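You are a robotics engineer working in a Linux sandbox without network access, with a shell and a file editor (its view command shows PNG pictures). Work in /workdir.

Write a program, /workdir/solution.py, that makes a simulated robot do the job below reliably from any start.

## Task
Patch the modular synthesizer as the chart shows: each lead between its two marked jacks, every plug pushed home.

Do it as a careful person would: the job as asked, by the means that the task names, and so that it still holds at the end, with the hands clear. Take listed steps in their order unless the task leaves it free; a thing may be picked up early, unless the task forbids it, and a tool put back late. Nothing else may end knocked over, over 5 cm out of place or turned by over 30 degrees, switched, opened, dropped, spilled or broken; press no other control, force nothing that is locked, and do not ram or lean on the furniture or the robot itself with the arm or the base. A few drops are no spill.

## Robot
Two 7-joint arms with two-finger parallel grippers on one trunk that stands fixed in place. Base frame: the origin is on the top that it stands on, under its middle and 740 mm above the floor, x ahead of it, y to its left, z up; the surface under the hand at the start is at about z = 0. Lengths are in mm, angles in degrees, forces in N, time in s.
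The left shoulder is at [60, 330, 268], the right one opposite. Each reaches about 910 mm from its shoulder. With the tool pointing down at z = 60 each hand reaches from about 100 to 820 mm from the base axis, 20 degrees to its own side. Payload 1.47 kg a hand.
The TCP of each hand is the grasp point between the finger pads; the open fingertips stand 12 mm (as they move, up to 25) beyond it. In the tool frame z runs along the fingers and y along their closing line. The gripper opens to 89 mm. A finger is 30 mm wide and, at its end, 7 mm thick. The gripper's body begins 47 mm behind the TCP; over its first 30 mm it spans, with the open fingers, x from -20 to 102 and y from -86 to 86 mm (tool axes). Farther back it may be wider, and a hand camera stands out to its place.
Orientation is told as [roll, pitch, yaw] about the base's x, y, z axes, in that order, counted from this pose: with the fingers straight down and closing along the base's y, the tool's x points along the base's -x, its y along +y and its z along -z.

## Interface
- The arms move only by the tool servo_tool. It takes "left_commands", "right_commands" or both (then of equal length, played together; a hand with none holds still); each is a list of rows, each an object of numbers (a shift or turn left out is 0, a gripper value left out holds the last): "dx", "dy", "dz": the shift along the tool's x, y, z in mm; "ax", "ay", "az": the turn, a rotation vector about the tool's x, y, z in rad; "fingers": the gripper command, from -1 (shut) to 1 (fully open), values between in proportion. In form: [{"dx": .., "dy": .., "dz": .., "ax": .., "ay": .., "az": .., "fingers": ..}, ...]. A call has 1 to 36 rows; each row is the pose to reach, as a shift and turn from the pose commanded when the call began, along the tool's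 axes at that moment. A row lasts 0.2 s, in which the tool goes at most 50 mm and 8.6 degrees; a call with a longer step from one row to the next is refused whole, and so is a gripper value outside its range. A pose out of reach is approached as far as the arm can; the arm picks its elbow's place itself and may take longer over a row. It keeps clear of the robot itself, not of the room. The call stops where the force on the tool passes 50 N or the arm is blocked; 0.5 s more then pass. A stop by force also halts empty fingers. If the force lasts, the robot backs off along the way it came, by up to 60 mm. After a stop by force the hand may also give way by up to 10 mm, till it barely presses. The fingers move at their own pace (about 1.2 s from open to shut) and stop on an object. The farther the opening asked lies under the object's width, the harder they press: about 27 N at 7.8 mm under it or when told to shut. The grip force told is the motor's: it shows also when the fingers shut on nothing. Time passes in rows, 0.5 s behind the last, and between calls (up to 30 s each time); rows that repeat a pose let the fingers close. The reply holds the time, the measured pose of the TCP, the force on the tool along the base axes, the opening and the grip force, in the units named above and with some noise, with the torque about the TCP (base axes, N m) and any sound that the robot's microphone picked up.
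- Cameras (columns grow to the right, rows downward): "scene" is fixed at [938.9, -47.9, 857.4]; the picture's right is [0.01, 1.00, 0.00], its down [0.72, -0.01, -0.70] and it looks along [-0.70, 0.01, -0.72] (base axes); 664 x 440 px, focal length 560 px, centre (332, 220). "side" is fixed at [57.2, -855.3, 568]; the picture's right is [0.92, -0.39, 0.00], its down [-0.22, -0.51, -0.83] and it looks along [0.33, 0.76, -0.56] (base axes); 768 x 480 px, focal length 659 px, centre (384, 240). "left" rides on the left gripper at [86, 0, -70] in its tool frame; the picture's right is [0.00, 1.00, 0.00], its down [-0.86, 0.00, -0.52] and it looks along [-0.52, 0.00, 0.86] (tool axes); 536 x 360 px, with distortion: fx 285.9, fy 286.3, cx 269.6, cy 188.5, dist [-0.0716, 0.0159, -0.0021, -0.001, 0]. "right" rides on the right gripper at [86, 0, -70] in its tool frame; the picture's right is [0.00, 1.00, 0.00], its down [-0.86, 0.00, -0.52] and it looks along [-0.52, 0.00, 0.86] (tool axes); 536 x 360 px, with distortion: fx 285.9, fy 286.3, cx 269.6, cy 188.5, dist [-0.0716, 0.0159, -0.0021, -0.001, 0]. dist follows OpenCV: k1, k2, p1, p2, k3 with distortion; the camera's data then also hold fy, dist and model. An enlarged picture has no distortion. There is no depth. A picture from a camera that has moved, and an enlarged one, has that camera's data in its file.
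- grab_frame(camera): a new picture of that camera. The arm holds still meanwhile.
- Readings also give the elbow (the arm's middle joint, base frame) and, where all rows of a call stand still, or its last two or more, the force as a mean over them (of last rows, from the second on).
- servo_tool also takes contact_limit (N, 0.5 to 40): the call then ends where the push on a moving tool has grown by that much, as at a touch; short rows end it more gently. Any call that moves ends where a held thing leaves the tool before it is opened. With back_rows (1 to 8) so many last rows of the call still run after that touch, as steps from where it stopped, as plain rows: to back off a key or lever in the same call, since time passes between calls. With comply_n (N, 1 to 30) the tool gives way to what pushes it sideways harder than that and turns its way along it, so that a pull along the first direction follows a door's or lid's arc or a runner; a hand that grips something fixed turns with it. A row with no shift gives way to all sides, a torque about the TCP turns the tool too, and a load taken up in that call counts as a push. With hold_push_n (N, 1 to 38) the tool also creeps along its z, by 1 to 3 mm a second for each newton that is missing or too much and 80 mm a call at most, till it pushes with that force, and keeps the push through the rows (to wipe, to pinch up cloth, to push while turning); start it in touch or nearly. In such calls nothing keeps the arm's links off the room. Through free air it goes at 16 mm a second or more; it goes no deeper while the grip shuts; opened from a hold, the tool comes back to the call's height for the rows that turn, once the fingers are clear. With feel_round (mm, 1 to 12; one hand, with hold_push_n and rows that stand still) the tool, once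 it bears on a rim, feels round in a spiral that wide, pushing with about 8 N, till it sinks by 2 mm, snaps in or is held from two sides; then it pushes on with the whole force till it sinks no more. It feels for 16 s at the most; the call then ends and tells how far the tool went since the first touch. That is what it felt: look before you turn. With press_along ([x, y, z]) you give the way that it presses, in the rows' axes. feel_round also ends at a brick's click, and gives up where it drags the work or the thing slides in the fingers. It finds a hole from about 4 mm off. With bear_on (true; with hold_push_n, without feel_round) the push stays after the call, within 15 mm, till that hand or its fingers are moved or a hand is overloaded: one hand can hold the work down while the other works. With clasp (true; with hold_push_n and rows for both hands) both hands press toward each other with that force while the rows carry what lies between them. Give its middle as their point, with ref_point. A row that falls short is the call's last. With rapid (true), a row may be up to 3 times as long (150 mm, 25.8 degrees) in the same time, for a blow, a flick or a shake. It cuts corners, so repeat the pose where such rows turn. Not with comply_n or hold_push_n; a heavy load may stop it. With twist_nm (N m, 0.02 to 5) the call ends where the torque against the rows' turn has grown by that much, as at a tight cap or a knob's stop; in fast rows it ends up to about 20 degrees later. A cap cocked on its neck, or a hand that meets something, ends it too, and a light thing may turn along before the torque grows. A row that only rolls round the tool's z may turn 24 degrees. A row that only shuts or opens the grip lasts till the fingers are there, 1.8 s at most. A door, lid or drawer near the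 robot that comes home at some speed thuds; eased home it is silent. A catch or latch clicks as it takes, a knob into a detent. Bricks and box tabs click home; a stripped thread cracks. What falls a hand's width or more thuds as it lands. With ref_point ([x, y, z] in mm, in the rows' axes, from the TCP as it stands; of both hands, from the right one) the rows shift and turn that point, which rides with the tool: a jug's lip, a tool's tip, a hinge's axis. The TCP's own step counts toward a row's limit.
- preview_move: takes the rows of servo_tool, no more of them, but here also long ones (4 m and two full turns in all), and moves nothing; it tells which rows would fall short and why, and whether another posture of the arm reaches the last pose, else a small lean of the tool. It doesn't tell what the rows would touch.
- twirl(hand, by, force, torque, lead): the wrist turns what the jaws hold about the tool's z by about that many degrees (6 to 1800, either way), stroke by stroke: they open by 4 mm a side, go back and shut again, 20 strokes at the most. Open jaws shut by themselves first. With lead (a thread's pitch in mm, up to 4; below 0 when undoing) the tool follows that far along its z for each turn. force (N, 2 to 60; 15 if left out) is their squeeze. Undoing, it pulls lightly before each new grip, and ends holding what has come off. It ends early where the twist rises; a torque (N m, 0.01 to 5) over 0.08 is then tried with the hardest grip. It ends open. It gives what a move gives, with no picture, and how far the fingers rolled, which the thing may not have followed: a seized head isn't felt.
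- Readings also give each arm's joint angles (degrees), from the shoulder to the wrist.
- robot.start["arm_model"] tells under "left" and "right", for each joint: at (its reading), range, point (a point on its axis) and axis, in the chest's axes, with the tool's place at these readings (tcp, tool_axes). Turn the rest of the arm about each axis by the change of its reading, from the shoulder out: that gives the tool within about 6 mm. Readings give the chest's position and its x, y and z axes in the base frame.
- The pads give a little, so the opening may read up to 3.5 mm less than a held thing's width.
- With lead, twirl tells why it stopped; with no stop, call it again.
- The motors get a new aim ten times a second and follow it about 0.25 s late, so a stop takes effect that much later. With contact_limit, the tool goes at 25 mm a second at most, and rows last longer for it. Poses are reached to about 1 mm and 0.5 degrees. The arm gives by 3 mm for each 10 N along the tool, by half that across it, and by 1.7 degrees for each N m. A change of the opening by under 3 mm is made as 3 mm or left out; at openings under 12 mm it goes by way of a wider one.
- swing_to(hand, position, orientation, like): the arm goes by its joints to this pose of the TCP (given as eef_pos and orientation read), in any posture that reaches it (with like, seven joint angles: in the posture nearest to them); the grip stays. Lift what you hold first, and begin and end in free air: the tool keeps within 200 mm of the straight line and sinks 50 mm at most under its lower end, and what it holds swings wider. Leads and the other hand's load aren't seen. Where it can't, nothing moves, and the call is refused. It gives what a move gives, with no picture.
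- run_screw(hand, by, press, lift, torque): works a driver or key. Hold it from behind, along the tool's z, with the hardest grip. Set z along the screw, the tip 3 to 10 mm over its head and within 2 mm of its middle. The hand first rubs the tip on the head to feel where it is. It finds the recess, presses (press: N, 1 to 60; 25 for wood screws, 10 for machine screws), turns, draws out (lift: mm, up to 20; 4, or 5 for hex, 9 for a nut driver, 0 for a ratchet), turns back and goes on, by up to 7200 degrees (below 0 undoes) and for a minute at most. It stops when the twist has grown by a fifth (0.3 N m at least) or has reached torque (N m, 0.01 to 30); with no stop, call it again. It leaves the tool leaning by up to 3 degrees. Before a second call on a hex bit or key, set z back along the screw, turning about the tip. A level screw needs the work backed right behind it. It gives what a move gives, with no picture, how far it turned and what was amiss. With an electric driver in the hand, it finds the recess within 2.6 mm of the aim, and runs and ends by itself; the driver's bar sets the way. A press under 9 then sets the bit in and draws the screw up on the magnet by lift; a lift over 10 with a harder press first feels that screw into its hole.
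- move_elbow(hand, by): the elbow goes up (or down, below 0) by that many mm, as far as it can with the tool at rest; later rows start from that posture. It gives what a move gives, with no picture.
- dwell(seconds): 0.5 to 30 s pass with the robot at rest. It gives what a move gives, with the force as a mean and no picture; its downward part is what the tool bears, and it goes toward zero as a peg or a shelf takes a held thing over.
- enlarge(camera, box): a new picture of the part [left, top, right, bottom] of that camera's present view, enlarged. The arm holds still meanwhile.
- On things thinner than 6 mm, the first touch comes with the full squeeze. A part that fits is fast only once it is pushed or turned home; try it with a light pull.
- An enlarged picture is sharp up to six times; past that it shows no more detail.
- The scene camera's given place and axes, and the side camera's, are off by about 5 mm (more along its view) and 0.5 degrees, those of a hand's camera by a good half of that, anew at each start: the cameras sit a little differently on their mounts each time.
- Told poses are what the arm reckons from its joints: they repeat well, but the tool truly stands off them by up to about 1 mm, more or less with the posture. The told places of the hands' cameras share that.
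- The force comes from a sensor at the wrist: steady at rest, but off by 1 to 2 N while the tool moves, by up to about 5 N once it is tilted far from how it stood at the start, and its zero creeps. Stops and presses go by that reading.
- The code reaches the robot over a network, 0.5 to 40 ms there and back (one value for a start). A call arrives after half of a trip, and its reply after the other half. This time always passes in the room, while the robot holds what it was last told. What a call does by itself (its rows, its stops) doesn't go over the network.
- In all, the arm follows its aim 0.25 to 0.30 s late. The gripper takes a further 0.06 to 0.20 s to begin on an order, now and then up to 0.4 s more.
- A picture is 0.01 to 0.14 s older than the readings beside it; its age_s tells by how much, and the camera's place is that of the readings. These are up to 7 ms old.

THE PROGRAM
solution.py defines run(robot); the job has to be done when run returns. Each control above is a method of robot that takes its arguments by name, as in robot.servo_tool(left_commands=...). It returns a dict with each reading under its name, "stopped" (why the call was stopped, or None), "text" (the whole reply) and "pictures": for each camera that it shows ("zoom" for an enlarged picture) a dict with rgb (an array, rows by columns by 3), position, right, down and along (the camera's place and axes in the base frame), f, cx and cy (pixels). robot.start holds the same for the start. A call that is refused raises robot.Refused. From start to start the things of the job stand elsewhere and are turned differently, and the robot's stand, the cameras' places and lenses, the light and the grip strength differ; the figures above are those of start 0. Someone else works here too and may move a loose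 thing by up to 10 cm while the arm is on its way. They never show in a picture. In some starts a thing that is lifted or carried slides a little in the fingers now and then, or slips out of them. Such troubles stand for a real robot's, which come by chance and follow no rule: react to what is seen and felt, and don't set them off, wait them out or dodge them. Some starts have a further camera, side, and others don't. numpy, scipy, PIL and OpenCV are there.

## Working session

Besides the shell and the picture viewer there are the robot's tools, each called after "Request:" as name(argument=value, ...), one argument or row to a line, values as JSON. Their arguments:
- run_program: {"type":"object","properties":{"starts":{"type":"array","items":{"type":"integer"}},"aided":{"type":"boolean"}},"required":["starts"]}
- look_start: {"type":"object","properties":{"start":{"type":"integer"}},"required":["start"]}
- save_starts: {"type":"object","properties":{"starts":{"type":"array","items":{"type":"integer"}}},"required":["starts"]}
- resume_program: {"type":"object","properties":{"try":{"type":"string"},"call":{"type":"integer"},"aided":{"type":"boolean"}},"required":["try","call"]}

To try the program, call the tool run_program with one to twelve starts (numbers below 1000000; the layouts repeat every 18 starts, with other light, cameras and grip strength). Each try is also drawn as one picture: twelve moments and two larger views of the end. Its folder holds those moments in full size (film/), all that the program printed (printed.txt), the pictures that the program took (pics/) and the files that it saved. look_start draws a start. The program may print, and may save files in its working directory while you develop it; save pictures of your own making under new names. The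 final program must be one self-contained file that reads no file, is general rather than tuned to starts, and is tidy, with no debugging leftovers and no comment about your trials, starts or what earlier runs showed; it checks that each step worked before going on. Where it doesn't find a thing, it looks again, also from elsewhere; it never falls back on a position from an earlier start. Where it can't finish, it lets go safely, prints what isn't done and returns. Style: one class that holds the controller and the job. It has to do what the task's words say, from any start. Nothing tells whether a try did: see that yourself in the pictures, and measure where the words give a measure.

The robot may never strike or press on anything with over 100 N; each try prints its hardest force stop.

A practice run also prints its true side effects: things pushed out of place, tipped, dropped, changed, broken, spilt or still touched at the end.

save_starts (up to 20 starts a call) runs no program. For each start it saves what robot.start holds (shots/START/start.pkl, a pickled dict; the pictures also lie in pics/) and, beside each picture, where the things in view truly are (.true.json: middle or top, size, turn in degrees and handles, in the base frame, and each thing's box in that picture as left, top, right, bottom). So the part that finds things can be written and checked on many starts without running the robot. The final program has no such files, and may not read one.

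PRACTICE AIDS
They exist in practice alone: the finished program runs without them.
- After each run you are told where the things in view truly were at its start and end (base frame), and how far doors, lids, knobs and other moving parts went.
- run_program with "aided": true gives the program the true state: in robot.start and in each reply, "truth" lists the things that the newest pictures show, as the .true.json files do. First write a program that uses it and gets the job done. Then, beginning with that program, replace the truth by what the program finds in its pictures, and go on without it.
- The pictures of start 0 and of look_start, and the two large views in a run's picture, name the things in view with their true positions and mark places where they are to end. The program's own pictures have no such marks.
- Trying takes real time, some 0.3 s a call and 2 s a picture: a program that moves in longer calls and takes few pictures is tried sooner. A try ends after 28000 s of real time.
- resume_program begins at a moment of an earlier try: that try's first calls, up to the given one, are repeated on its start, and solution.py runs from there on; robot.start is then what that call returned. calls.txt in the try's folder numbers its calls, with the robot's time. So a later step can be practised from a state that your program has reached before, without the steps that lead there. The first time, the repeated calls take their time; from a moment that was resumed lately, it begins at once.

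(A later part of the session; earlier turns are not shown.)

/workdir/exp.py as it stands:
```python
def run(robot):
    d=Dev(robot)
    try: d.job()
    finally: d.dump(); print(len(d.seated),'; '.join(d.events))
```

```bash
cd /workdir; ls; wc -l src/*.py dev_tail.py exp.py; cat src/00_head.py src/10_kin.py
```

```text
a1.py
a10.py
a11.py
a2.py
a3.py
a4.py
a5.py
a6.py
a7.py
a8.py
a9.py
b.sh
base.py
body1.py
body2.py
body3.py
c1.py
dev_tail.py
e1.py
e2.py
e3.py
e4.py
ed.py
exp.py
exp_full.py
exp_job.py
f1.py
f2.py
f3.py
f4.py
f5.py
g1.py
g2.py
h1.py
h10.py
h2.py
h3.py
h4.py
h5.py
h6.py
h7.py
h8.py
h9.py
k1.py
kin.py
m1.py
mkres.py
mont.py
off.py
p1.py
p2.py
p3.py
p4.py
peaks.py
pics
q1.py
q2.py
q3.py
q4.py
q5.py
runs
s1.py
shots
sides.py
solution.py
src
src_v1
src_v2
src_v3
src_v4
start0
strips.pkl
t1.py
t2.py
v
  192 src/00_head.py
  200 src/10_kin.py
  208 src/20_motion.py
  228 src/30_see.py
  247 src/40_plug.py
  238 src/50_plan.py
  298 src/60_act.py
  112 dev_tail.py
    4 exp.py
 1727 total
"""Patch a modular synthesizer as its chart shows.

Both hand cameras are calibrated on the panel's jacks and the chart is read by colour.  Each plug
is then found in 3D, taken with a slanted hand, turned upright, measured in the fingers and pushed
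home.  Lengths are in mm and forces in N; angles are in degrees unless they are joint angles.
"""
import itertools
from types import SimpleNamespace as Record

import cv2
import numpy as np
from scipy.ndimage import distance_transform_edt, gaussian_filter1d, label, map_coordinates, maximum_filter
from scipy.optimize import least_squares
from scipy.spatial import cKDTree
from scipy.spatial.transform import Rotation

HANDS = ("left", "right")
SIDE = {"left": 1, "right": -1}
COLOURS = ("red", "blue", "yellow", "green")
UP = np.array([0.0, 0.0, 1.0])
TOOL_DOWN = np.diag([-1.0, 1.0, -1.0])

# The hand camera in the tool frame: its place, and its right, down and viewing axes as rows.
LENS = np.array([86.0, 0.0, -70.0])
LENS_AXES = np.array([[0.0, 1.0, 0.0], [-0.8557, 0.0, -0.5175], [-0.5175, 0.0, 0.8557]])

# The synthesizer, from the middle of its panel: x toward the knobs, y toward the LFO.
JACKS = {
    "LFO SINE": (-13, 168), "OSC RAMP": (-13, 104), "FILTER CUTOFF": (-13, 20),
    "ENV OUT": (-13, -64), "AMP LEVEL": (-13, -148), "LFO SQUARE": (-58, 168),
    "OSC PULSE": (-58, 104), "FILTER IN": (-58, 46), "FILTER OUT": (-58, -6),
    "ENV GATE": (-58, -64), "AMP IN": (-58, -122), "AMP OUT": (-58, -174),
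}
LAYOUT = np.array([[x, y, 0.0] for x, y in JACKS.values()])
KNOBS = np.array([[62.0, y, 0.0] for y in (168, 104, 20, -64, -148)])
CASE = np.array([93.0, 217.5])
PANEL_HEIGHT = 52.0
WASHER = 10.25
NUT = 1.5

# The chart, from the middle of its lower edge: across (to the left) and up its leaning face.
CHART_LEAN = 29.0
CHART_SIZE = np.array([425.0, 305.0])
CHART_MARKS = np.c_[0.98 * LAYOUT[:, 1], 206.0 + LAYOUT[:, 0]]
CHART_KEYS = np.array([[177.0, height] for height in (91, 68, 45, 22)])

# A plug, by distance from its tip: its collar, its coloured barrel and that one's middle, its end.
COLLAR, BARREL, MIDDLE, TAIL = 30.0, 38.0, 53.0, 80.0
RADIUS = 7.7
CORD = 390.0

# The depth at which a jack's spring resists most, and the height above home from which a plug is not home.
SPRING = 20.0
PROUD = 1.0

# Spots (distance from the tip, radius there, offset across) that show the plug's colour, and that do not.
PLUG_INSIDE = [(s, RADIUS, y) for s in (41, 47, 53, 59, 65) for y in (-5, 0, 5)] + [(71, 6, 0), (77, 4, 0), (84, 2, 0)]
PLUG_OUTSIDE = ([(s, 0, y) for s in (42, 53, 64) for y in (-10.5, 10.5)] + [(78, 0, -8), (78, 0, 8)]
                + [(34, RADIUS, y) for y in (-4, 0, 4)] + [(24, 3, 0), (16, 3, 0)])

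# The plug's edges.  Pieces of its outline: distance and radius at both ends, number of spots.
# Hoops round it: distance, radius, number of spots, and whether it is lighter toward the tip.
PLUG_OUTLINE = ((0.4, 1.85, 1.9, 2.95, 2), (3, 3.15, 6, 3.15, 2), (10, 3.15, 27, 3.15, 4), (32, 7.8, 37, 7.8, 3),
                (39, 7.95, 66, 7.95, 6), (68.6, 7.47, 73.4, 4.8, 7), (74.6, 4.4, 79.4, 3.65, 3))
PLUG_HOOPS = ((7.1, 3.2, 7, 1), (8.7, 3.2, 7, -1), (BARREL, 7.95, 15, 0))
PLUG_EDGES = np.array(
    [(s, radius, (r1 - r0) / (s1 - s0), side, 0, 0) for s0, r0, s1, r1, count in PLUG_OUTLINE
     for s, radius in np.linspace((s0, r0), (s1, r1), count) for side in (-1, 1)]
    + [(s, radius, 0, 0, angle, sign) for s, radius, count, sign in PLUG_HOOPS
       for angle in np.linspace(-1.1, 1.1, count)])

# Camera stations of the left hand, from the panel's middle: lens, target and spin about the vertical.
PANEL_STATIONS = (
    ((-70, -20, 320), (280, 0, 130), 15), ((-150, -30, 260), (10, 0, 0), 25),
    ((-130, -110, 250), (-20, 30, 0), 50), ((-60, -60, 270), (-35, 60, 0), 90),
    ((0, 70, 310), (-40, 110, 0), 120), ((20, -50, 280), (-50, -20, 0), 150),
    ((-60, 80, 380), (280, 30, 130), 30), ((-110, 60, 300), (-10, 70, 0), 60),
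    ((-40, -100, 380), (280, -30, 130), 10), ((-60, -120, 320), (-20, -60, 0), 70),
)
TABLE_STATIONS = (
    ((-85, 60, 440), (-80, 100, 0), 40), ((40, 50, 440), (-35, 140, 0), 140),
    ((20, 140, 440), (-50, 330, 0), 145), ((40, 200, 440), (50, 410, 0), 95),
    ((-60, 360, 440), (40, 450, 0), 115), ((-90, 230, 440), (0, 150, 0), 100),
)
OTHER_STATIONS = (
    ((-120, 0, 400), (-180, 0, 0), 70), ((0, -40, 480), (-140, 60, 0), 150),
    ((90, 100, 480), (110, 100, 0), 90), ((120, 330, 460), (120, 330, 0), 130),
    ((0, 470, 460), (-60, 520, 0), 150), ((-110, 150, 480), (-150, 230, 0), 120),
)
CHECK_STATIONS = (
    ((60, 380, 300), (-25, 90, 0), -105), ((-90, 360, 320), (-25, 90, 0), -75),
    ((-220, 0, 300), (-25, 90, 0), 25), ((-30, -160, 340), (-25, 90, 0), 90),
)

# The slants of the fingers to a plug with which it can be put into a jack, and those with which it can
# only be laid elsewhere; below 0 the camera is on the cord's side.  Their opening; where the hand waits.
SLANTS = (36, 45, 54, 62)
STEEP_SLANTS = (75, 90, 110, -65, -90, -110)
CORD_SLANTS = (50, 70, 90, 110, 130, -50, -70, -90, -110)
SHAFT_GRIPS = ((50, -43), (70, -43), (90, -43), (110, -41), (130, -33))
OPENING = 26.0
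NARROW = 14.0
STIFF = 60.0
BENCH = 700.0
HOVER = 45.0
SKIM = 6.0
ATTEMPTS = 4
GRIPS = 3
TABLE_REACH = 500.0
ROUNDS = 8

# How a plug may come to a jack: it goes down at a distance and bearing (from the hand's side), skims
# over the panel to some way beyond the jack, and comes back.
ENTRIES = np.array([(0, 0, 0)] + list(itertools.product((45, 85, 125), (0, 45, -45, 90, -90, 180), (0, 30))), float)

# Posture: preferred joint angles, their weights, and the margin kept from the joints' ends.
EASY = np.radians([40.0, 0.0, 0.0, 120.0, 0.0, 80.0, 0.0])
EASY_WEIGHT = np.array([0.3, 0.7, 1.0, 0.5, 0.5, 0.5, 0.0])
JOINT_MARGIN = np.radians([20.0, 20.0, 20.0, 16.0, 20.0, 20.0, 18.0])


class Patcher:
    """The robot's controller and the patching job."""

    def __init__(self, robot):
        self.robot = robot
        self.state = robot.start
        self.random = np.random.default_rng(0)
        self.arm = {hand: self.arm_model(hand) for hand in HANDS}
        self.aim = {hand: self.pose(hand) for hand in HANDS}
        self.mount = {hand: np.zeros(6) for hand in HANDS}
        self.grey = {hand: np.median(self.chroma(robot.start["pictures"][hand]["rgb"]), (1, 2), keepdims=True)
                     for hand in HANDS}
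        self.panel = {}
        self.chart = None
        self.patch = {}
        self.seated = {}
        self.proud = {}
        self.loose = []
        self.tried = []
        self.relaid = []
        self.entered = {jack: [] for jack in JACKS}
        self.cords = {}
        self.held = {hand: None for hand in HANDS}
        self.snapped = False
        self.stops = 0
        self.wriggles = 0

    # ---------------------------------------------------------------- geometry

    @staticmethod
    def unit(vector):
        return vector / (np.linalg.norm(vector, axis=-1, keepdims=True) + 1e-12)

    @staticmethod
    def turn(axis, degrees):
        return Rotation.from_euler(axis, degrees, degrees=True).as_matrix()

    @staticmethod
    def heading(degrees):
        angle = np.radians(degrees)
        return np.stack([np.cos(angle), np.sin(angle), np.zeros_like(angle)], -1)

    @staticmethod
    def angle(first, second):
        return np.degrees(np.arccos(np.clip(np.sum(first * second, -1), -1, 1)))

    @staticmethod
    def rod_distance(points, starts, ends):
        """Distances of points (n, 3) to line segments (k, 3), as an array (n, k)."""
        spans = ends - starts
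        length = np.sum(spans * spans, 1) + 1e-9
        along = points @ spans.T - np.sum(starts * spans, 1)
        part = np.clip(along / length, 0, 1)
        square = np.sum(points * points, 1)[:, None] - 2 * points @ starts.T + np.sum(starts * starts, 1)
        return np.sqrt(np.maximum(square - part * (2 * along - part * length), 0))

    def on_panel(self, local, hand=None):
        """Panel points in the base frame, as one arm reckons it or as both do on average."""
        panel = self.panel[hand] if hand else np.mean(list(self.panel.values()), 0)
        return panel[:3] + np.asarray(local, float) @ self.turn("z", panel[3]).T

    def to_panel(self, points):
        panel = np.mean(list(self.panel.values()), 0)
        return (points - panel[:3]) @ self.turn("z", panel[3])

    def mouth(self, jack, hand=None):
        return self.on_panel([*JACKS[jack], NUT], hand)

    def floor(self, hand):
        return self.panel[hand][2] - PANEL_HEIGHT if hand in self.panel else 0.0

    # ---------------------------------------------------------------- kinematics

    def arm_model(self, hand):
        model = self.state["arm_model"][hand]
        chest = np.array(self.state["chest position"])
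        axes = self.unit(np.array(model["axis"]))
        return Record(at=np.radians(model["at"]), limits=np.radians(model["range"]), axes=axes,
                      points=np.array(model["point"]) + chest, tcp=np.array(model["tcp"]) + chest,
                      tool=Rotation.from_matrix(np.array(model["tool_axes"]).T).as_matrix(),
                      cross=np.array([np.cross(np.eye(3), axis) for axis in axes]))

    def chain(self, hand, joints):
        """TCP, tool axes, joint places and joint axes for a batch of postures."""
        arm = self.arm[hand]
        change = np.atleast_2d(joints) - arm.at
        sin, cos = np.sin(change)[..., None, None], np.cos(change)[..., None, None]
        frame = np.tile(np.eye(3), (len(change), 1, 1))
        shift = np.zeros((len(change), 3))
        places, axes = [], []
        for i, cross in enumerate(arm.cross):
            places.append(frame @ arm.points[i] + shift)
            axes.append(frame @ arm.axes[i])
            frame = frame @ (np.eye(3) + sin[:, i] * cross + (1 - cos[:, i]) * (cross @ cross))
            shift = places[-1] - frame @ arm.points[i]
        return frame @ arm.tcp + shift, frame @ arm.tool, np.stack(places, 1), np.stack(axes, 1)

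    def excess(self, hand, joints):
        """How far the joints stand inside the margin at their ends (signed)."""
        limits = self.arm[hand].limits
        return joints - np.clip(joints, limits[:, 0] + JOINT_MARGIN, limits[:, 1] - JOINT_MARGIN)

    def strain(self, hand, joints):
        return (np.sum((EASY_WEIGHT * (joints - EASY)) ** 2, -1) + 1.5 * np.exp(-5 * joints[..., 5] ** 2)
                + np.sum((8 * self.excess(hand, joints)) ** 2, -1))

    def solve(self, hand, place, axes, joints, ease=True, steps=25):
        """Inverse kinematics for a batch; axes may be None.  Gives the joints and which are exact."""
        joints = np.array(np.atleast_2d(joints), float)
        limits = self.arm[hand].limits + np.radians([4, -4])
        for step in range(steps + 1):
            tcp, tool, places, pivots = self.chain(hand, joints)
            error = (place - tcp) / 300
            jacobian = np.cross(pivots, tcp[:, None] - places) / 300
            if axes is not None:
                rest = axes @ tool.transpose(0, 2, 1)
                spin = (rest - rest.transpose(0, 2, 1))[:, [2, 0, 1], [1, 2, 0]] / 2
                size = np.arctan2(np.linalg.norm(spin, axis=1), (np.trace(rest, axis1=1, axis2=2) - 1) / 2)
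                error = np.c_[error, self.unit(spin) * size[:, None]]
                jacobian = np.concatenate([jacobian, pivots], 2)
            if step == steps:
                return joints, np.linalg.norm(error, axis=1) < 0.006
            excess = self.excess(hand, joints)
            pull = 1e-4 * ease * EASY_WEIGHT ** 2
            wall = 3e-3 * (excess != 0)
            damping = 1e-4 + 0.01 * np.sum(error * error, 1, keepdims=True)
            normal = jacobian @ jacobian.transpose(0, 2, 1) + (pull + wall + damping)[:, None] * np.eye(7)
            slope = (jacobian @ error[..., None])[..., 0] - pull * (joints - EASY) - wall * excess
            move = np.linalg.solve(normal, slope[..., None])[..., 0]
            move /= np.maximum(1, np.abs(move).max(1, keepdims=True) / 0.5)
            joints = np.clip(joints + move, limits[:, 0], limits[:, 1])

    def postures(self, hand, poses):
        """The distinct easy postures for each pose, as (index of the pose, joints)."""
        if not poses:
            return np.zeros(0, int), np.zeros((0, 7))
        seeds = np.radians([[40, 0, 0, 130, roll, 70, spin] for roll in (-70, 0, 70) for spin in (-130, 0, 130)])
        owner = np.repeat(np.arange(len(poses)), len(seeds))
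        place, axes = (np.array(part)[owner] for part in zip(*poses))
        joints = np.tile(seeds, (len(poses), 1))
        reach = place - 200 * axes[:, :, 2] - self.arm[hand].points[0]
        joints[:, 0] = np.arctan2(reach[:, 1], reach[:, 0]) * self.arm[hand].axes[0, 2]
        joints, exact = self.solve(hand, place, axes, joints)
        strain = self.strain(hand, joints)
        kept = []
        for i in sorted(np.flatnonzero(exact & (strain < 7)), key=lambda i: (owner[i], strain[i])):
            twins = [k for k in kept[-len(seeds):] if owner[k] == owner[i]]
            if all(np.abs(joints[k] - joints[i]).max() > 0.7 for k in twins):
                kept.append(i)
        return owner[kept], joints[kept]

    # ---------------------------------------------------------------- clearance

    @staticmethod
    def hand_balls(width):
        """The gripper as balls (x, y, z, radius with its margin) in the tool frame."""
        y = width / 2
        paired = [(x, y + 3.5, z, 3) for x in (-12.5, 12.5) for z in (22, 11, 0, -11)]
        paired += [(0, y + 3.5, 22, 3), (0, y + 7, 9, 8), (0, y + 7, -7, 8), (0, y + 11, -22, 15),
                   (0, 22, -38, 17), (0, y + 28, -35, 12), (0, y + 43, -46, 13), (0, 52, -62, 13),
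                   (-13, 40, -58, 15), (13, 40, -58, 15), (0, 28, -72, 29), (0, 23, -102, 34),
                   (0, 17, -135, 40), (-48, 9, -88, 14), (-48, 9, -112, 14)]
        single = [(0, 0, -68, 30), (92, 0, -82, 24), (72, 0, -97, 13), (55, 0, -108, 13),
                  (0, 0, -172, 54), (0, 0, -208, 54), (0, 0, -243, 58)]
        paired = np.array(paired, float)
        return np.r_[paired, paired * [1, -1, 1, 1], single]

    def tool_balls(self, width, plug=None):
        balls = self.hand_balls(width)
        if plug is None:
            return balls
        spots = ((3, 5), (17, 5), (37, 9), (52, 9), (66, 9), (82, 6))
        return np.r_[balls, [[*(plug.tip - s * plug.axis), radius] for s, radius in spots]]

    def body(self, hand, joints, balls):
        """Centres (postures, balls, 3) and radii of the tool's balls followed by the arm's."""
        tcp, tool, places, _ = self.chain(hand, joints)
        centres = tcp[:, None] + balls[:, :3] @ tool.transpose(0, 2, 1)
        elbow, wrist = places[:, 3], places[:, 5]
        arm = [wrist + (elbow - wrist) * part for part in (0, 0.2, 0.4, 0.6, 0.8, 1)]
        radii = np.r_[balls[:, 3], 65, 60, 60, 65, 70, 75]
        return np.concatenate([centres, np.stack(arm, 1)], 1), radii, places

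    def obstacles(self, hand, spare=None):
        """Boxes, rods and cords that this hand has to keep clear of, but for one spared plug or jack."""
        boxes, rods = [], [([0, 0, 0], [0, 0, 1200], 25), ([0, 0, 0], [0, 0, 45], 55)]
        for arm in self.arm.values():
            foot = arm.points[0] * [1, 1, 0]
            rods.append((foot, arm.points[0], 69))
        other = HANDS[hand == "left"]
        tcp, tool, places, _ = (part[0] for part in self.chain(other, self.joints(other)))
        wrist = tcp - 243 * tool[:, 2]
        rods += [(places[1], places[3], 100), (places[3], places[5], 75), (places[5], wrist, 70),
                 (wrist, tcp - 30 * tool[:, 2], 85), (wrist, tcp + tool @ LENS, 45)]
        if self.panel:
            own = hand if hand in self.panel else None
            frame = self.on_panel(np.eye(3), own) - self.on_panel(np.zeros(3), own)
            boxes.append((self.on_panel([0, 0, -50], own), frame, np.r_[CASE, 50]))
            boxes += [(self.on_panel([0, end * (CASE[1] - 6), -46], own), frame, np.r_[CASE[0], 6, 50])
                      for end in (-1, 1)]
            boxes += [(self.on_panel([100, end * (BENCH + 300), 0], own), frame, np.array([400, 300, 320]))
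                      for end in (-1, 1)]
            rods += [(knob, knob + 14 * UP, 14) for knob in self.on_panel(KNOBS, own)]
            rods += [(self.mouth(jack, own), self.mouth(jack, own) + 48 * UP, 10)
                     for jack in self.seated if jack != spare]
        if self.chart is not None:
            frame = self.chart_frame(self.chart)
            middle = self.on_chart(self.chart, [0, CHART_SIZE[1] / 2]) + 60 * frame[2]
            boxes.append((middle, frame, np.r_[CHART_SIZE / 2 + 10, 70]))
        rods += [(plug.tip - 25 * plug.axis, plug.tip - 70 * plug.axis, 8)
                 for plug in self.loose if plug is not spare]
        starts, ends, radii = (np.array(part, float) for part in zip(*rods))
        cords = []
        for colour, points in self.cords.items():
            if isinstance(spare, Record) and spare.colour == colour:
                points = points[self.beside(points, spare) > 12]
            cords.append(points)
        return Record(boxes=boxes, starts=starts, ends=ends, radii=radii, floor=self.floor(hand),
                      cords=self.cloud(cords))

    @staticmethod
    def cloud(parts):
        return cKDTree(np.concatenate([np.full((1, 3), -1000.0), *parts]))

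    def room(self, points, world):
        """Signed distance from points to the nearest obstacle."""
        flat = points.reshape(-1, 3)
        distance = (self.rod_distance(flat, world.starts, world.ends) - world.radii).min(1)
        distance = np.minimum(distance, flat[:, 2] - world.floor)
        for middle, frame, half in world.boxes:
            beyond = np.abs((flat - middle) @ frame.T) - half
            outside = np.linalg.norm(np.maximum(beyond, 0), axis=1)
            distance = np.minimum(distance, outside + np.minimum(beyond.max(1), 0))
        return distance.reshape(points.shape[:-1])

    @staticmethod
    def cord_press(centres, radii, world):
        """How deep balls press into the cords that were seen."""
        return np.maximum(radii + 4 - world.cords.query(centres, distance_upper_bound=80)[0], 0)

    def snag(self, hand, joints, held):
        """For each posture, by how much a held plug's cord would be pulled taut or run through the hand."""
        tcp, tool = self.chain(hand, joints)[:2]
        tail = held.tip - (TAIL + np.clip(held.behind, 0, STIFF)) * held.axis
        anchor = np.einsum("nj,nji->ni", held.anchor - tcp, tool)
        parts = np.linspace(0.3, 0.9, 7)[:, None, None]
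        cord = (1 - parts ** 2) * tail - 220 * parts * (1 - parts) * held.axis + parts ** 2 * anchor
        apart = self.rod_distance(cord.reshape(-1, 3), np.array([[0, 0, -45.0], [0, 0, -90]]),
                                  np.array([[0, 0, -243.0], [100, 0, -82]])).reshape(len(parts), len(tcp), -1)
        stretch = np.linalg.norm(anchor - tail + 40 * held.axis, axis=1) - (CORD - 130 - max(held.behind, 0))
        return np.maximum(48 - apart.min((0, 2)), 0) + held.tied * np.maximum(stretch, 0)

    @staticmethod
    def arch(mouth, anchor):
        """Points all over the space that a cord may take up between a plug just put in and its anchor."""
        part = np.linspace(0, 1, 30)[:, None]
        rise = 660 * part * (1 - part) * UP
        line = mouth + 20 * UP + (anchor - mouth) * part ** 2 * (3 - 2 * part) + rise
        leans = np.array([[0, 0, 0], [1, 0, -0.3], [-1, 0, -0.3], [0, 1, -0.3], [0, -1, -0.3]])
        return np.concatenate([line + 0.3 * lean * rise[:, 2:] for lean in leans])

    def gaps(self, hand, joints, balls, world):
        """For each posture the gaps of all balls to hard things, and how deep they press into cords."""
        centres, radii, places = self.body(hand, joints, balls)
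        gaps = self.room(centres, world) - radii
        tool = centres[:, :len(balls)]
        shoulder, span = places[:, 1:2], places[:, 3:4] - places[:, 1:2]
        part = np.clip(np.sum((tool - shoulder) * span, 2) / np.sum(span * span, 2), 0, 1)
        own = np.linalg.norm(tool - shoulder - part[..., None] * span, axis=2) - 63 - balls[:, 3]
        gaps[:, :len(balls)] = np.minimum(gaps[:, :len(balls)], own)
        return gaps, self.cord_press(centres, radii, world).max(1)
```

```bash
cd /workdir; cat src/20_motion.py
```

```text
    # ---------------------------------------------------------------- motion

    def call(self, control, **arguments):
        reply = getattr(self.robot, control)(**arguments)
        if "left_eef_pos" in reply:
            self.state = reply
        self.snapped |= "snap" in reply["text"]
        self.stops += bool(reply.get("stopped"))
        return reply

    def pose(self, hand):
        axes = Rotation.from_euler("xyz", self.state[hand + "_orientation"], degrees=True).as_matrix()
        return np.array(self.state[hand + "_eef_pos"], float), axes @ TOOL_DOWN

    def joints(self, hand):
        return np.radians(self.state[hand + "_joint angles"])

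    def width(self, hand):
        return self.state[hand + "_grip_width"]

    def force(self, hand):
        return np.array(self.state[hand + "_wrist_force"], float)

    def grip(self, hand, width):
        """Set the opening; 0 shuts the fingers with full force."""
        self.call("servo_tool", **{hand + "_commands": [{"fingers": float(width / 44.5 - 1)}]})

    def row(self, hand, place, axes):
        """The servo row that takes the tool from where it was last sent to a pose."""
        origin, frame = self.aim[hand]
        values = np.r_[(place - origin) @ frame, Rotation.from_matrix(frame.T @ axes).as_rotvec()]
        return dict(zip(("dx", "dy", "dz", "ax", "ay", "az"), values.tolist()))

    def possible(self, hand, pose):
        """Whether the robot finds a posture for a pose that keeps clear of its own body."""
        reply = self.call("preview_move", **{hand + "_commands": [self.row(hand, *pose)]})
        return "no clear posture" not in reply["text"]

    def follow(self, hand, poses, limit=None, step=20.0):
        """Move the tool along straight lines through poses.  False if it was stopped or fell short."""
        dense, (last_place, last_axes) = [], self.aim[hand]
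        for place, axes in poses:
            spin = Rotation.from_matrix(last_axes.T @ axes).as_rotvec()
            count = int(max(np.linalg.norm(place - last_place) / step, np.linalg.norm(spin) / 0.1)) + 1
            dense += [(last_place + (place - last_place) * part,
                       last_axes @ Rotation.from_rotvec(spin * part).as_matrix())
                      for part in np.arange(1, count + 1) / count]
            last_place, last_axes = place, axes
        options = {"contact_limit": float(limit)} if limit else {}
        while dense:
            batch, dense = dense[:30], dense[30:]
            reply = self.call("servo_tool", **{hand + "_commands": [self.row(hand, *pose) for pose in batch]}, **options)
            self.aim[hand] = batch[-1]
            short = np.linalg.norm(self.pose(hand)[0] - batch[-1][0]) - 0.45 * np.linalg.norm(self.force(hand))
            if reply["stopped"] or short > 4:
                self.aim[hand] = self.pose(hand)
                return False
        return True

    def shift(self, hand, offset, limit=None, step=20.0):
        place, axes = self.aim[hand]
        return self.follow(hand, [(place + offset, axes)], limit, step)

    def swing(self, hand, joints, pose):
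        """Go by the joints to a posture.  False if that is refused or stopped."""
        orientation = Rotation.from_matrix(pose[1] @ TOOL_DOWN).as_euler("xyz", degrees=True)
        try:
            reply = self.call("swing_to", hand=hand, position=pose[0].tolist(),
                              orientation=orientation.tolist(), like=np.degrees(joints).tolist())
        except self.robot.Refused:
            return False
        arrived = not reply["stopped"] and np.linalg.norm(self.pose(hand)[0] - pose[0]) < 4
        self.aim[hand] = pose if arrived else self.pose(hand)
        return arrived

    def route(self, hand, start, goal, balls, world):
        """Four postures from start to goal that keep clear of things, or None; two are found by sampling."""
        parts = np.linspace(0, 3, 37)
        blend = np.maximum(0, 1 - np.abs(parts[:, None] - np.arange(4)))
        end_gaps = self.gaps(hand, np.array([start, goal]), balls, world)[0]
        least = np.minimum(0, end_gaps.min(0))
        wanted = np.minimum(25, end_gaps.min(0) + 60 * np.minimum(parts, 3 - parts)[:, None])
        limits = self.arm[hand].limits + np.radians([6, -6])

        def judge(vias):
            knots = np.concatenate([np.tile(start, (len(vias), 1, 1)), vias, np.tile(goal, (len(vias), 1, 1))], 1)
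            joints = (blend @ knots).reshape(-1, 7)
            gaps, press = self.gaps(hand, joints, balls, world)
            gaps = gaps.reshape(len(vias), len(parts), -1)
            tcp = self.chain(hand, joints)[0]
            stride = np.linalg.norm(np.diff(tcp.reshape(len(vias), -1, 3), axis=1), axis=2)
            hit = np.maximum(least - gaps, 0).max((1, 2))
            near = np.maximum(wanted - gaps, 0).max(2)
            if self.held[hand]:
                near = near + self.snag(hand, joints, self.held[hand]).reshape(len(vias), -1)
            trouble = near + 0.5 * press.reshape(len(vias), -1)
            cost = (20 * hit + np.sum((trouble[:, 1:] + trouble[:, :-1]) * (stride + 5), 1) / 100
                    + stride.sum(1) / 40 + 4 * np.linalg.norm(np.diff(knots, axis=1), axis=2).sum(1))
            return cost, hit, trouble.max(1)

        straight = start + (goal - start) * np.array([[1 / 3], [2 / 3]])
        cost, hit, trouble = judge(straight[None])
        if hit[0] == 0 and trouble[0] < 1:
            return np.array([start, *straight, goal])
        ends = self.chain(hand, np.array([start, goal]))[0]
        bends = np.array([[x, 0, z] for x in (0, -80, 80) for z in (0, 60, 130, 220)], float)
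        places = np.concatenate([ends[0] + (ends[1] - ends[0]) * np.array([[part], [1 - part]]) + bends[:, None]
                                 for part in (0.1, 1 / 3)])
        vias = self.solve(hand, places.reshape(-1, 3), None, np.tile(straight, (len(places), 1)), False, 8)[0]
        vias = np.r_[straight[None], vias.reshape(-1, 2, 7)]
        for spread in (0.2, 0.2, 0.15, 0.12, 0.1, 0.07, 0.05, 0.04):
            best = vias[np.argsort(judge(vias)[0])[:4]]
            noise = self.random.normal(0, spread, (28, 2, 7)) * (self.random.random((28, 2, 7)) < 0.4)
            vias = np.clip(np.r_[best, np.tile(best, (7, 1, 1)) + noise], limits[:, 0], limits[:, 1])
        cost, hit, _ = judge(vias)
        return np.array([start, *vias[cost.argmin()], goal]) if hit[cost.argmin()] < 1 else None

    def travel(self, hand, goal, pose, spare=None):
        """Take the hand to a posture; where it may brush a cord it goes slowly and stops at a pull."""
        balls = self.tool_balls(self.width(hand), self.held[hand])
        world = self.obstacles(hand, spare)
        knots = self.route(hand, self.joints(hand), goal, balls, world)
        if knots is None:
            return False
        if np.allclose(np.diff(knots, 2, axis=0), 0):
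            knots = knots[[0, -1]]
        for first, last in zip(knots, knots[1:]):
            ends = self.chain(hand, np.array([first, last]))[0]
            pieces = int(max(np.abs(last - first).max() / 2.2, np.linalg.norm(ends[1] - ends[0]) / 250)) + 1
            for piece in range(pieces):
                joints = first + (last - first) * np.linspace(piece, piece + 1, 13)[:, None] / pieces
                poses = list(zip(*self.chain(hand, joints)[:2]))
                if np.allclose(joints[-1], goal):
                    poses[-1] = pose
                if not self.leg(hand, joints, poses, self.risky(hand, joints, balls, world)):
                    return False
        return True

    def risky(self, hand, joints, balls, world):
        """Whether the hand may brush or pull a cord in one of these postures, or starts where one may loop it."""
        centres, held = self.body(hand, joints[:1], balls)[0][0], self.held[hand]
        tops = self.cloud(self.mouth(jack)[None] + 50 * UP for jack in [*self.seated, *self.proud])
        return (self.gaps(hand, joints, balls, world)[1].max() > 0 or tops.query(centres)[0].min() < CORD / 2 + 20
                or bool(held) and self.snag(hand, joints, held).max() > 10)

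    def leg(self, hand, joints, poses, guarded):
        """One piece of a route, by the joints in free air and by guarded rows among cords."""
        if not guarded:
            if self.swing(hand, joints[-1], poses[-1]):
                return True
            if np.abs(self.joints(hand) - joints[0]).max() > 0.3:
                return False
        for i in (4, 8, 12):
            if not self.follow(hand, poses[i - 3:i + 1], limit=7) and self.state["stopped"]:
                self.follow(hand, [poses[i - 4]], limit=9)
                return False
            astray = np.linalg.norm(self.pose(hand)[0] - poses[i][0]) > 4
            drift = np.abs(self.joints(hand) - joints[i]).max()
            if (astray or drift > 0.35) and not self.swing(hand, joints[i], poses[i]) and (astray or drift > 0.7):
                return False
        return True

    def reach(self, hand, poses):
        """Take the hand to the first of these poses that it can get to."""
        balls = self.tool_balls(self.width(hand), self.held[hand])
        for pose in poses:
            joints = self.postures(hand, [pose])[1]
            if not len(joints):
                continue
            joints = joints[self.gaps(hand, joints, balls, self.obstacles(hand))[0].min(1) > 5]
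            cost = self.strain(hand, joints) + 0.5 * np.abs(joints - self.joints(hand)).max(1, initial=0)
            for i in np.argsort(cost)[:2]:
                stops = self.stops
                if self.travel(hand, joints[i], pose):
                    return True
                if self.stops > stops:
                    self.wriggle(hand)
        return False

    def wriggle(self, hand):
        """Try to slip the empty hand out of a loop of cord: give it slack, roll the hand, draw it back and up.

        A cord mostly hangs on the gripper's back, which is turned toward the latest lead's jacks; else any roll is tried.
        """
        place, axes = self.aim[hand]
        latest = [jack for jack, colour in self.seated.items() if colour == [*self.seated.values()][-1]]
        pull = self.unit(np.mean([self.mouth(jack) for jack in latest], 0) - place + 50 * UP) if latest else -UP
        roll = np.degrees(np.arctan2(-pull @ axes[:, 1], -pull @ axes[:, 0]))
        self.wriggles += 1
        if abs(roll) < 40 or self.wriggles % 3 == 0:
            roll = self.random.choice([-1, 1]) * self.random.uniform(50, 130)
        spin = self.joints(hand)[6] * self.arm[hand].axes[6] @ self.arm[hand].tool[:, 2]
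        roll = np.clip(np.clip(roll, -140, 140), -165 - np.degrees(spin), 165 - np.degrees(spin))
        self.grip(hand, NARROW)
        self.shift(hand, 20 * pull, limit=5)
        self.follow(hand, [(self.aim[hand][0], axes @ self.turn("z", roll))], limit=7)
        for way in (-60 * axes[:, 2], np.clip(400 - place[2], 0, 110) * UP):
            if not self.shift(hand, way, limit=6) and self.state["stopped"]:
                self.shift(hand, -15 * self.unit(way), limit=6)
        self.grip(hand, OPENING)

    def viewpoint(self, lens, target, spin=0.0):
        """The tool pose with its camera at lens, looking at target; spin turns it about the vertical."""
        along = self.unit(np.asarray(target, float) - lens)
        right = self.unit(np.cross(self.heading(spin), along))
        axes = Rotation.from_matrix(np.c_[right, np.cross(along, right), along] @ LENS_AXES).as_matrix()
        return lens - axes @ LENS, axes
```

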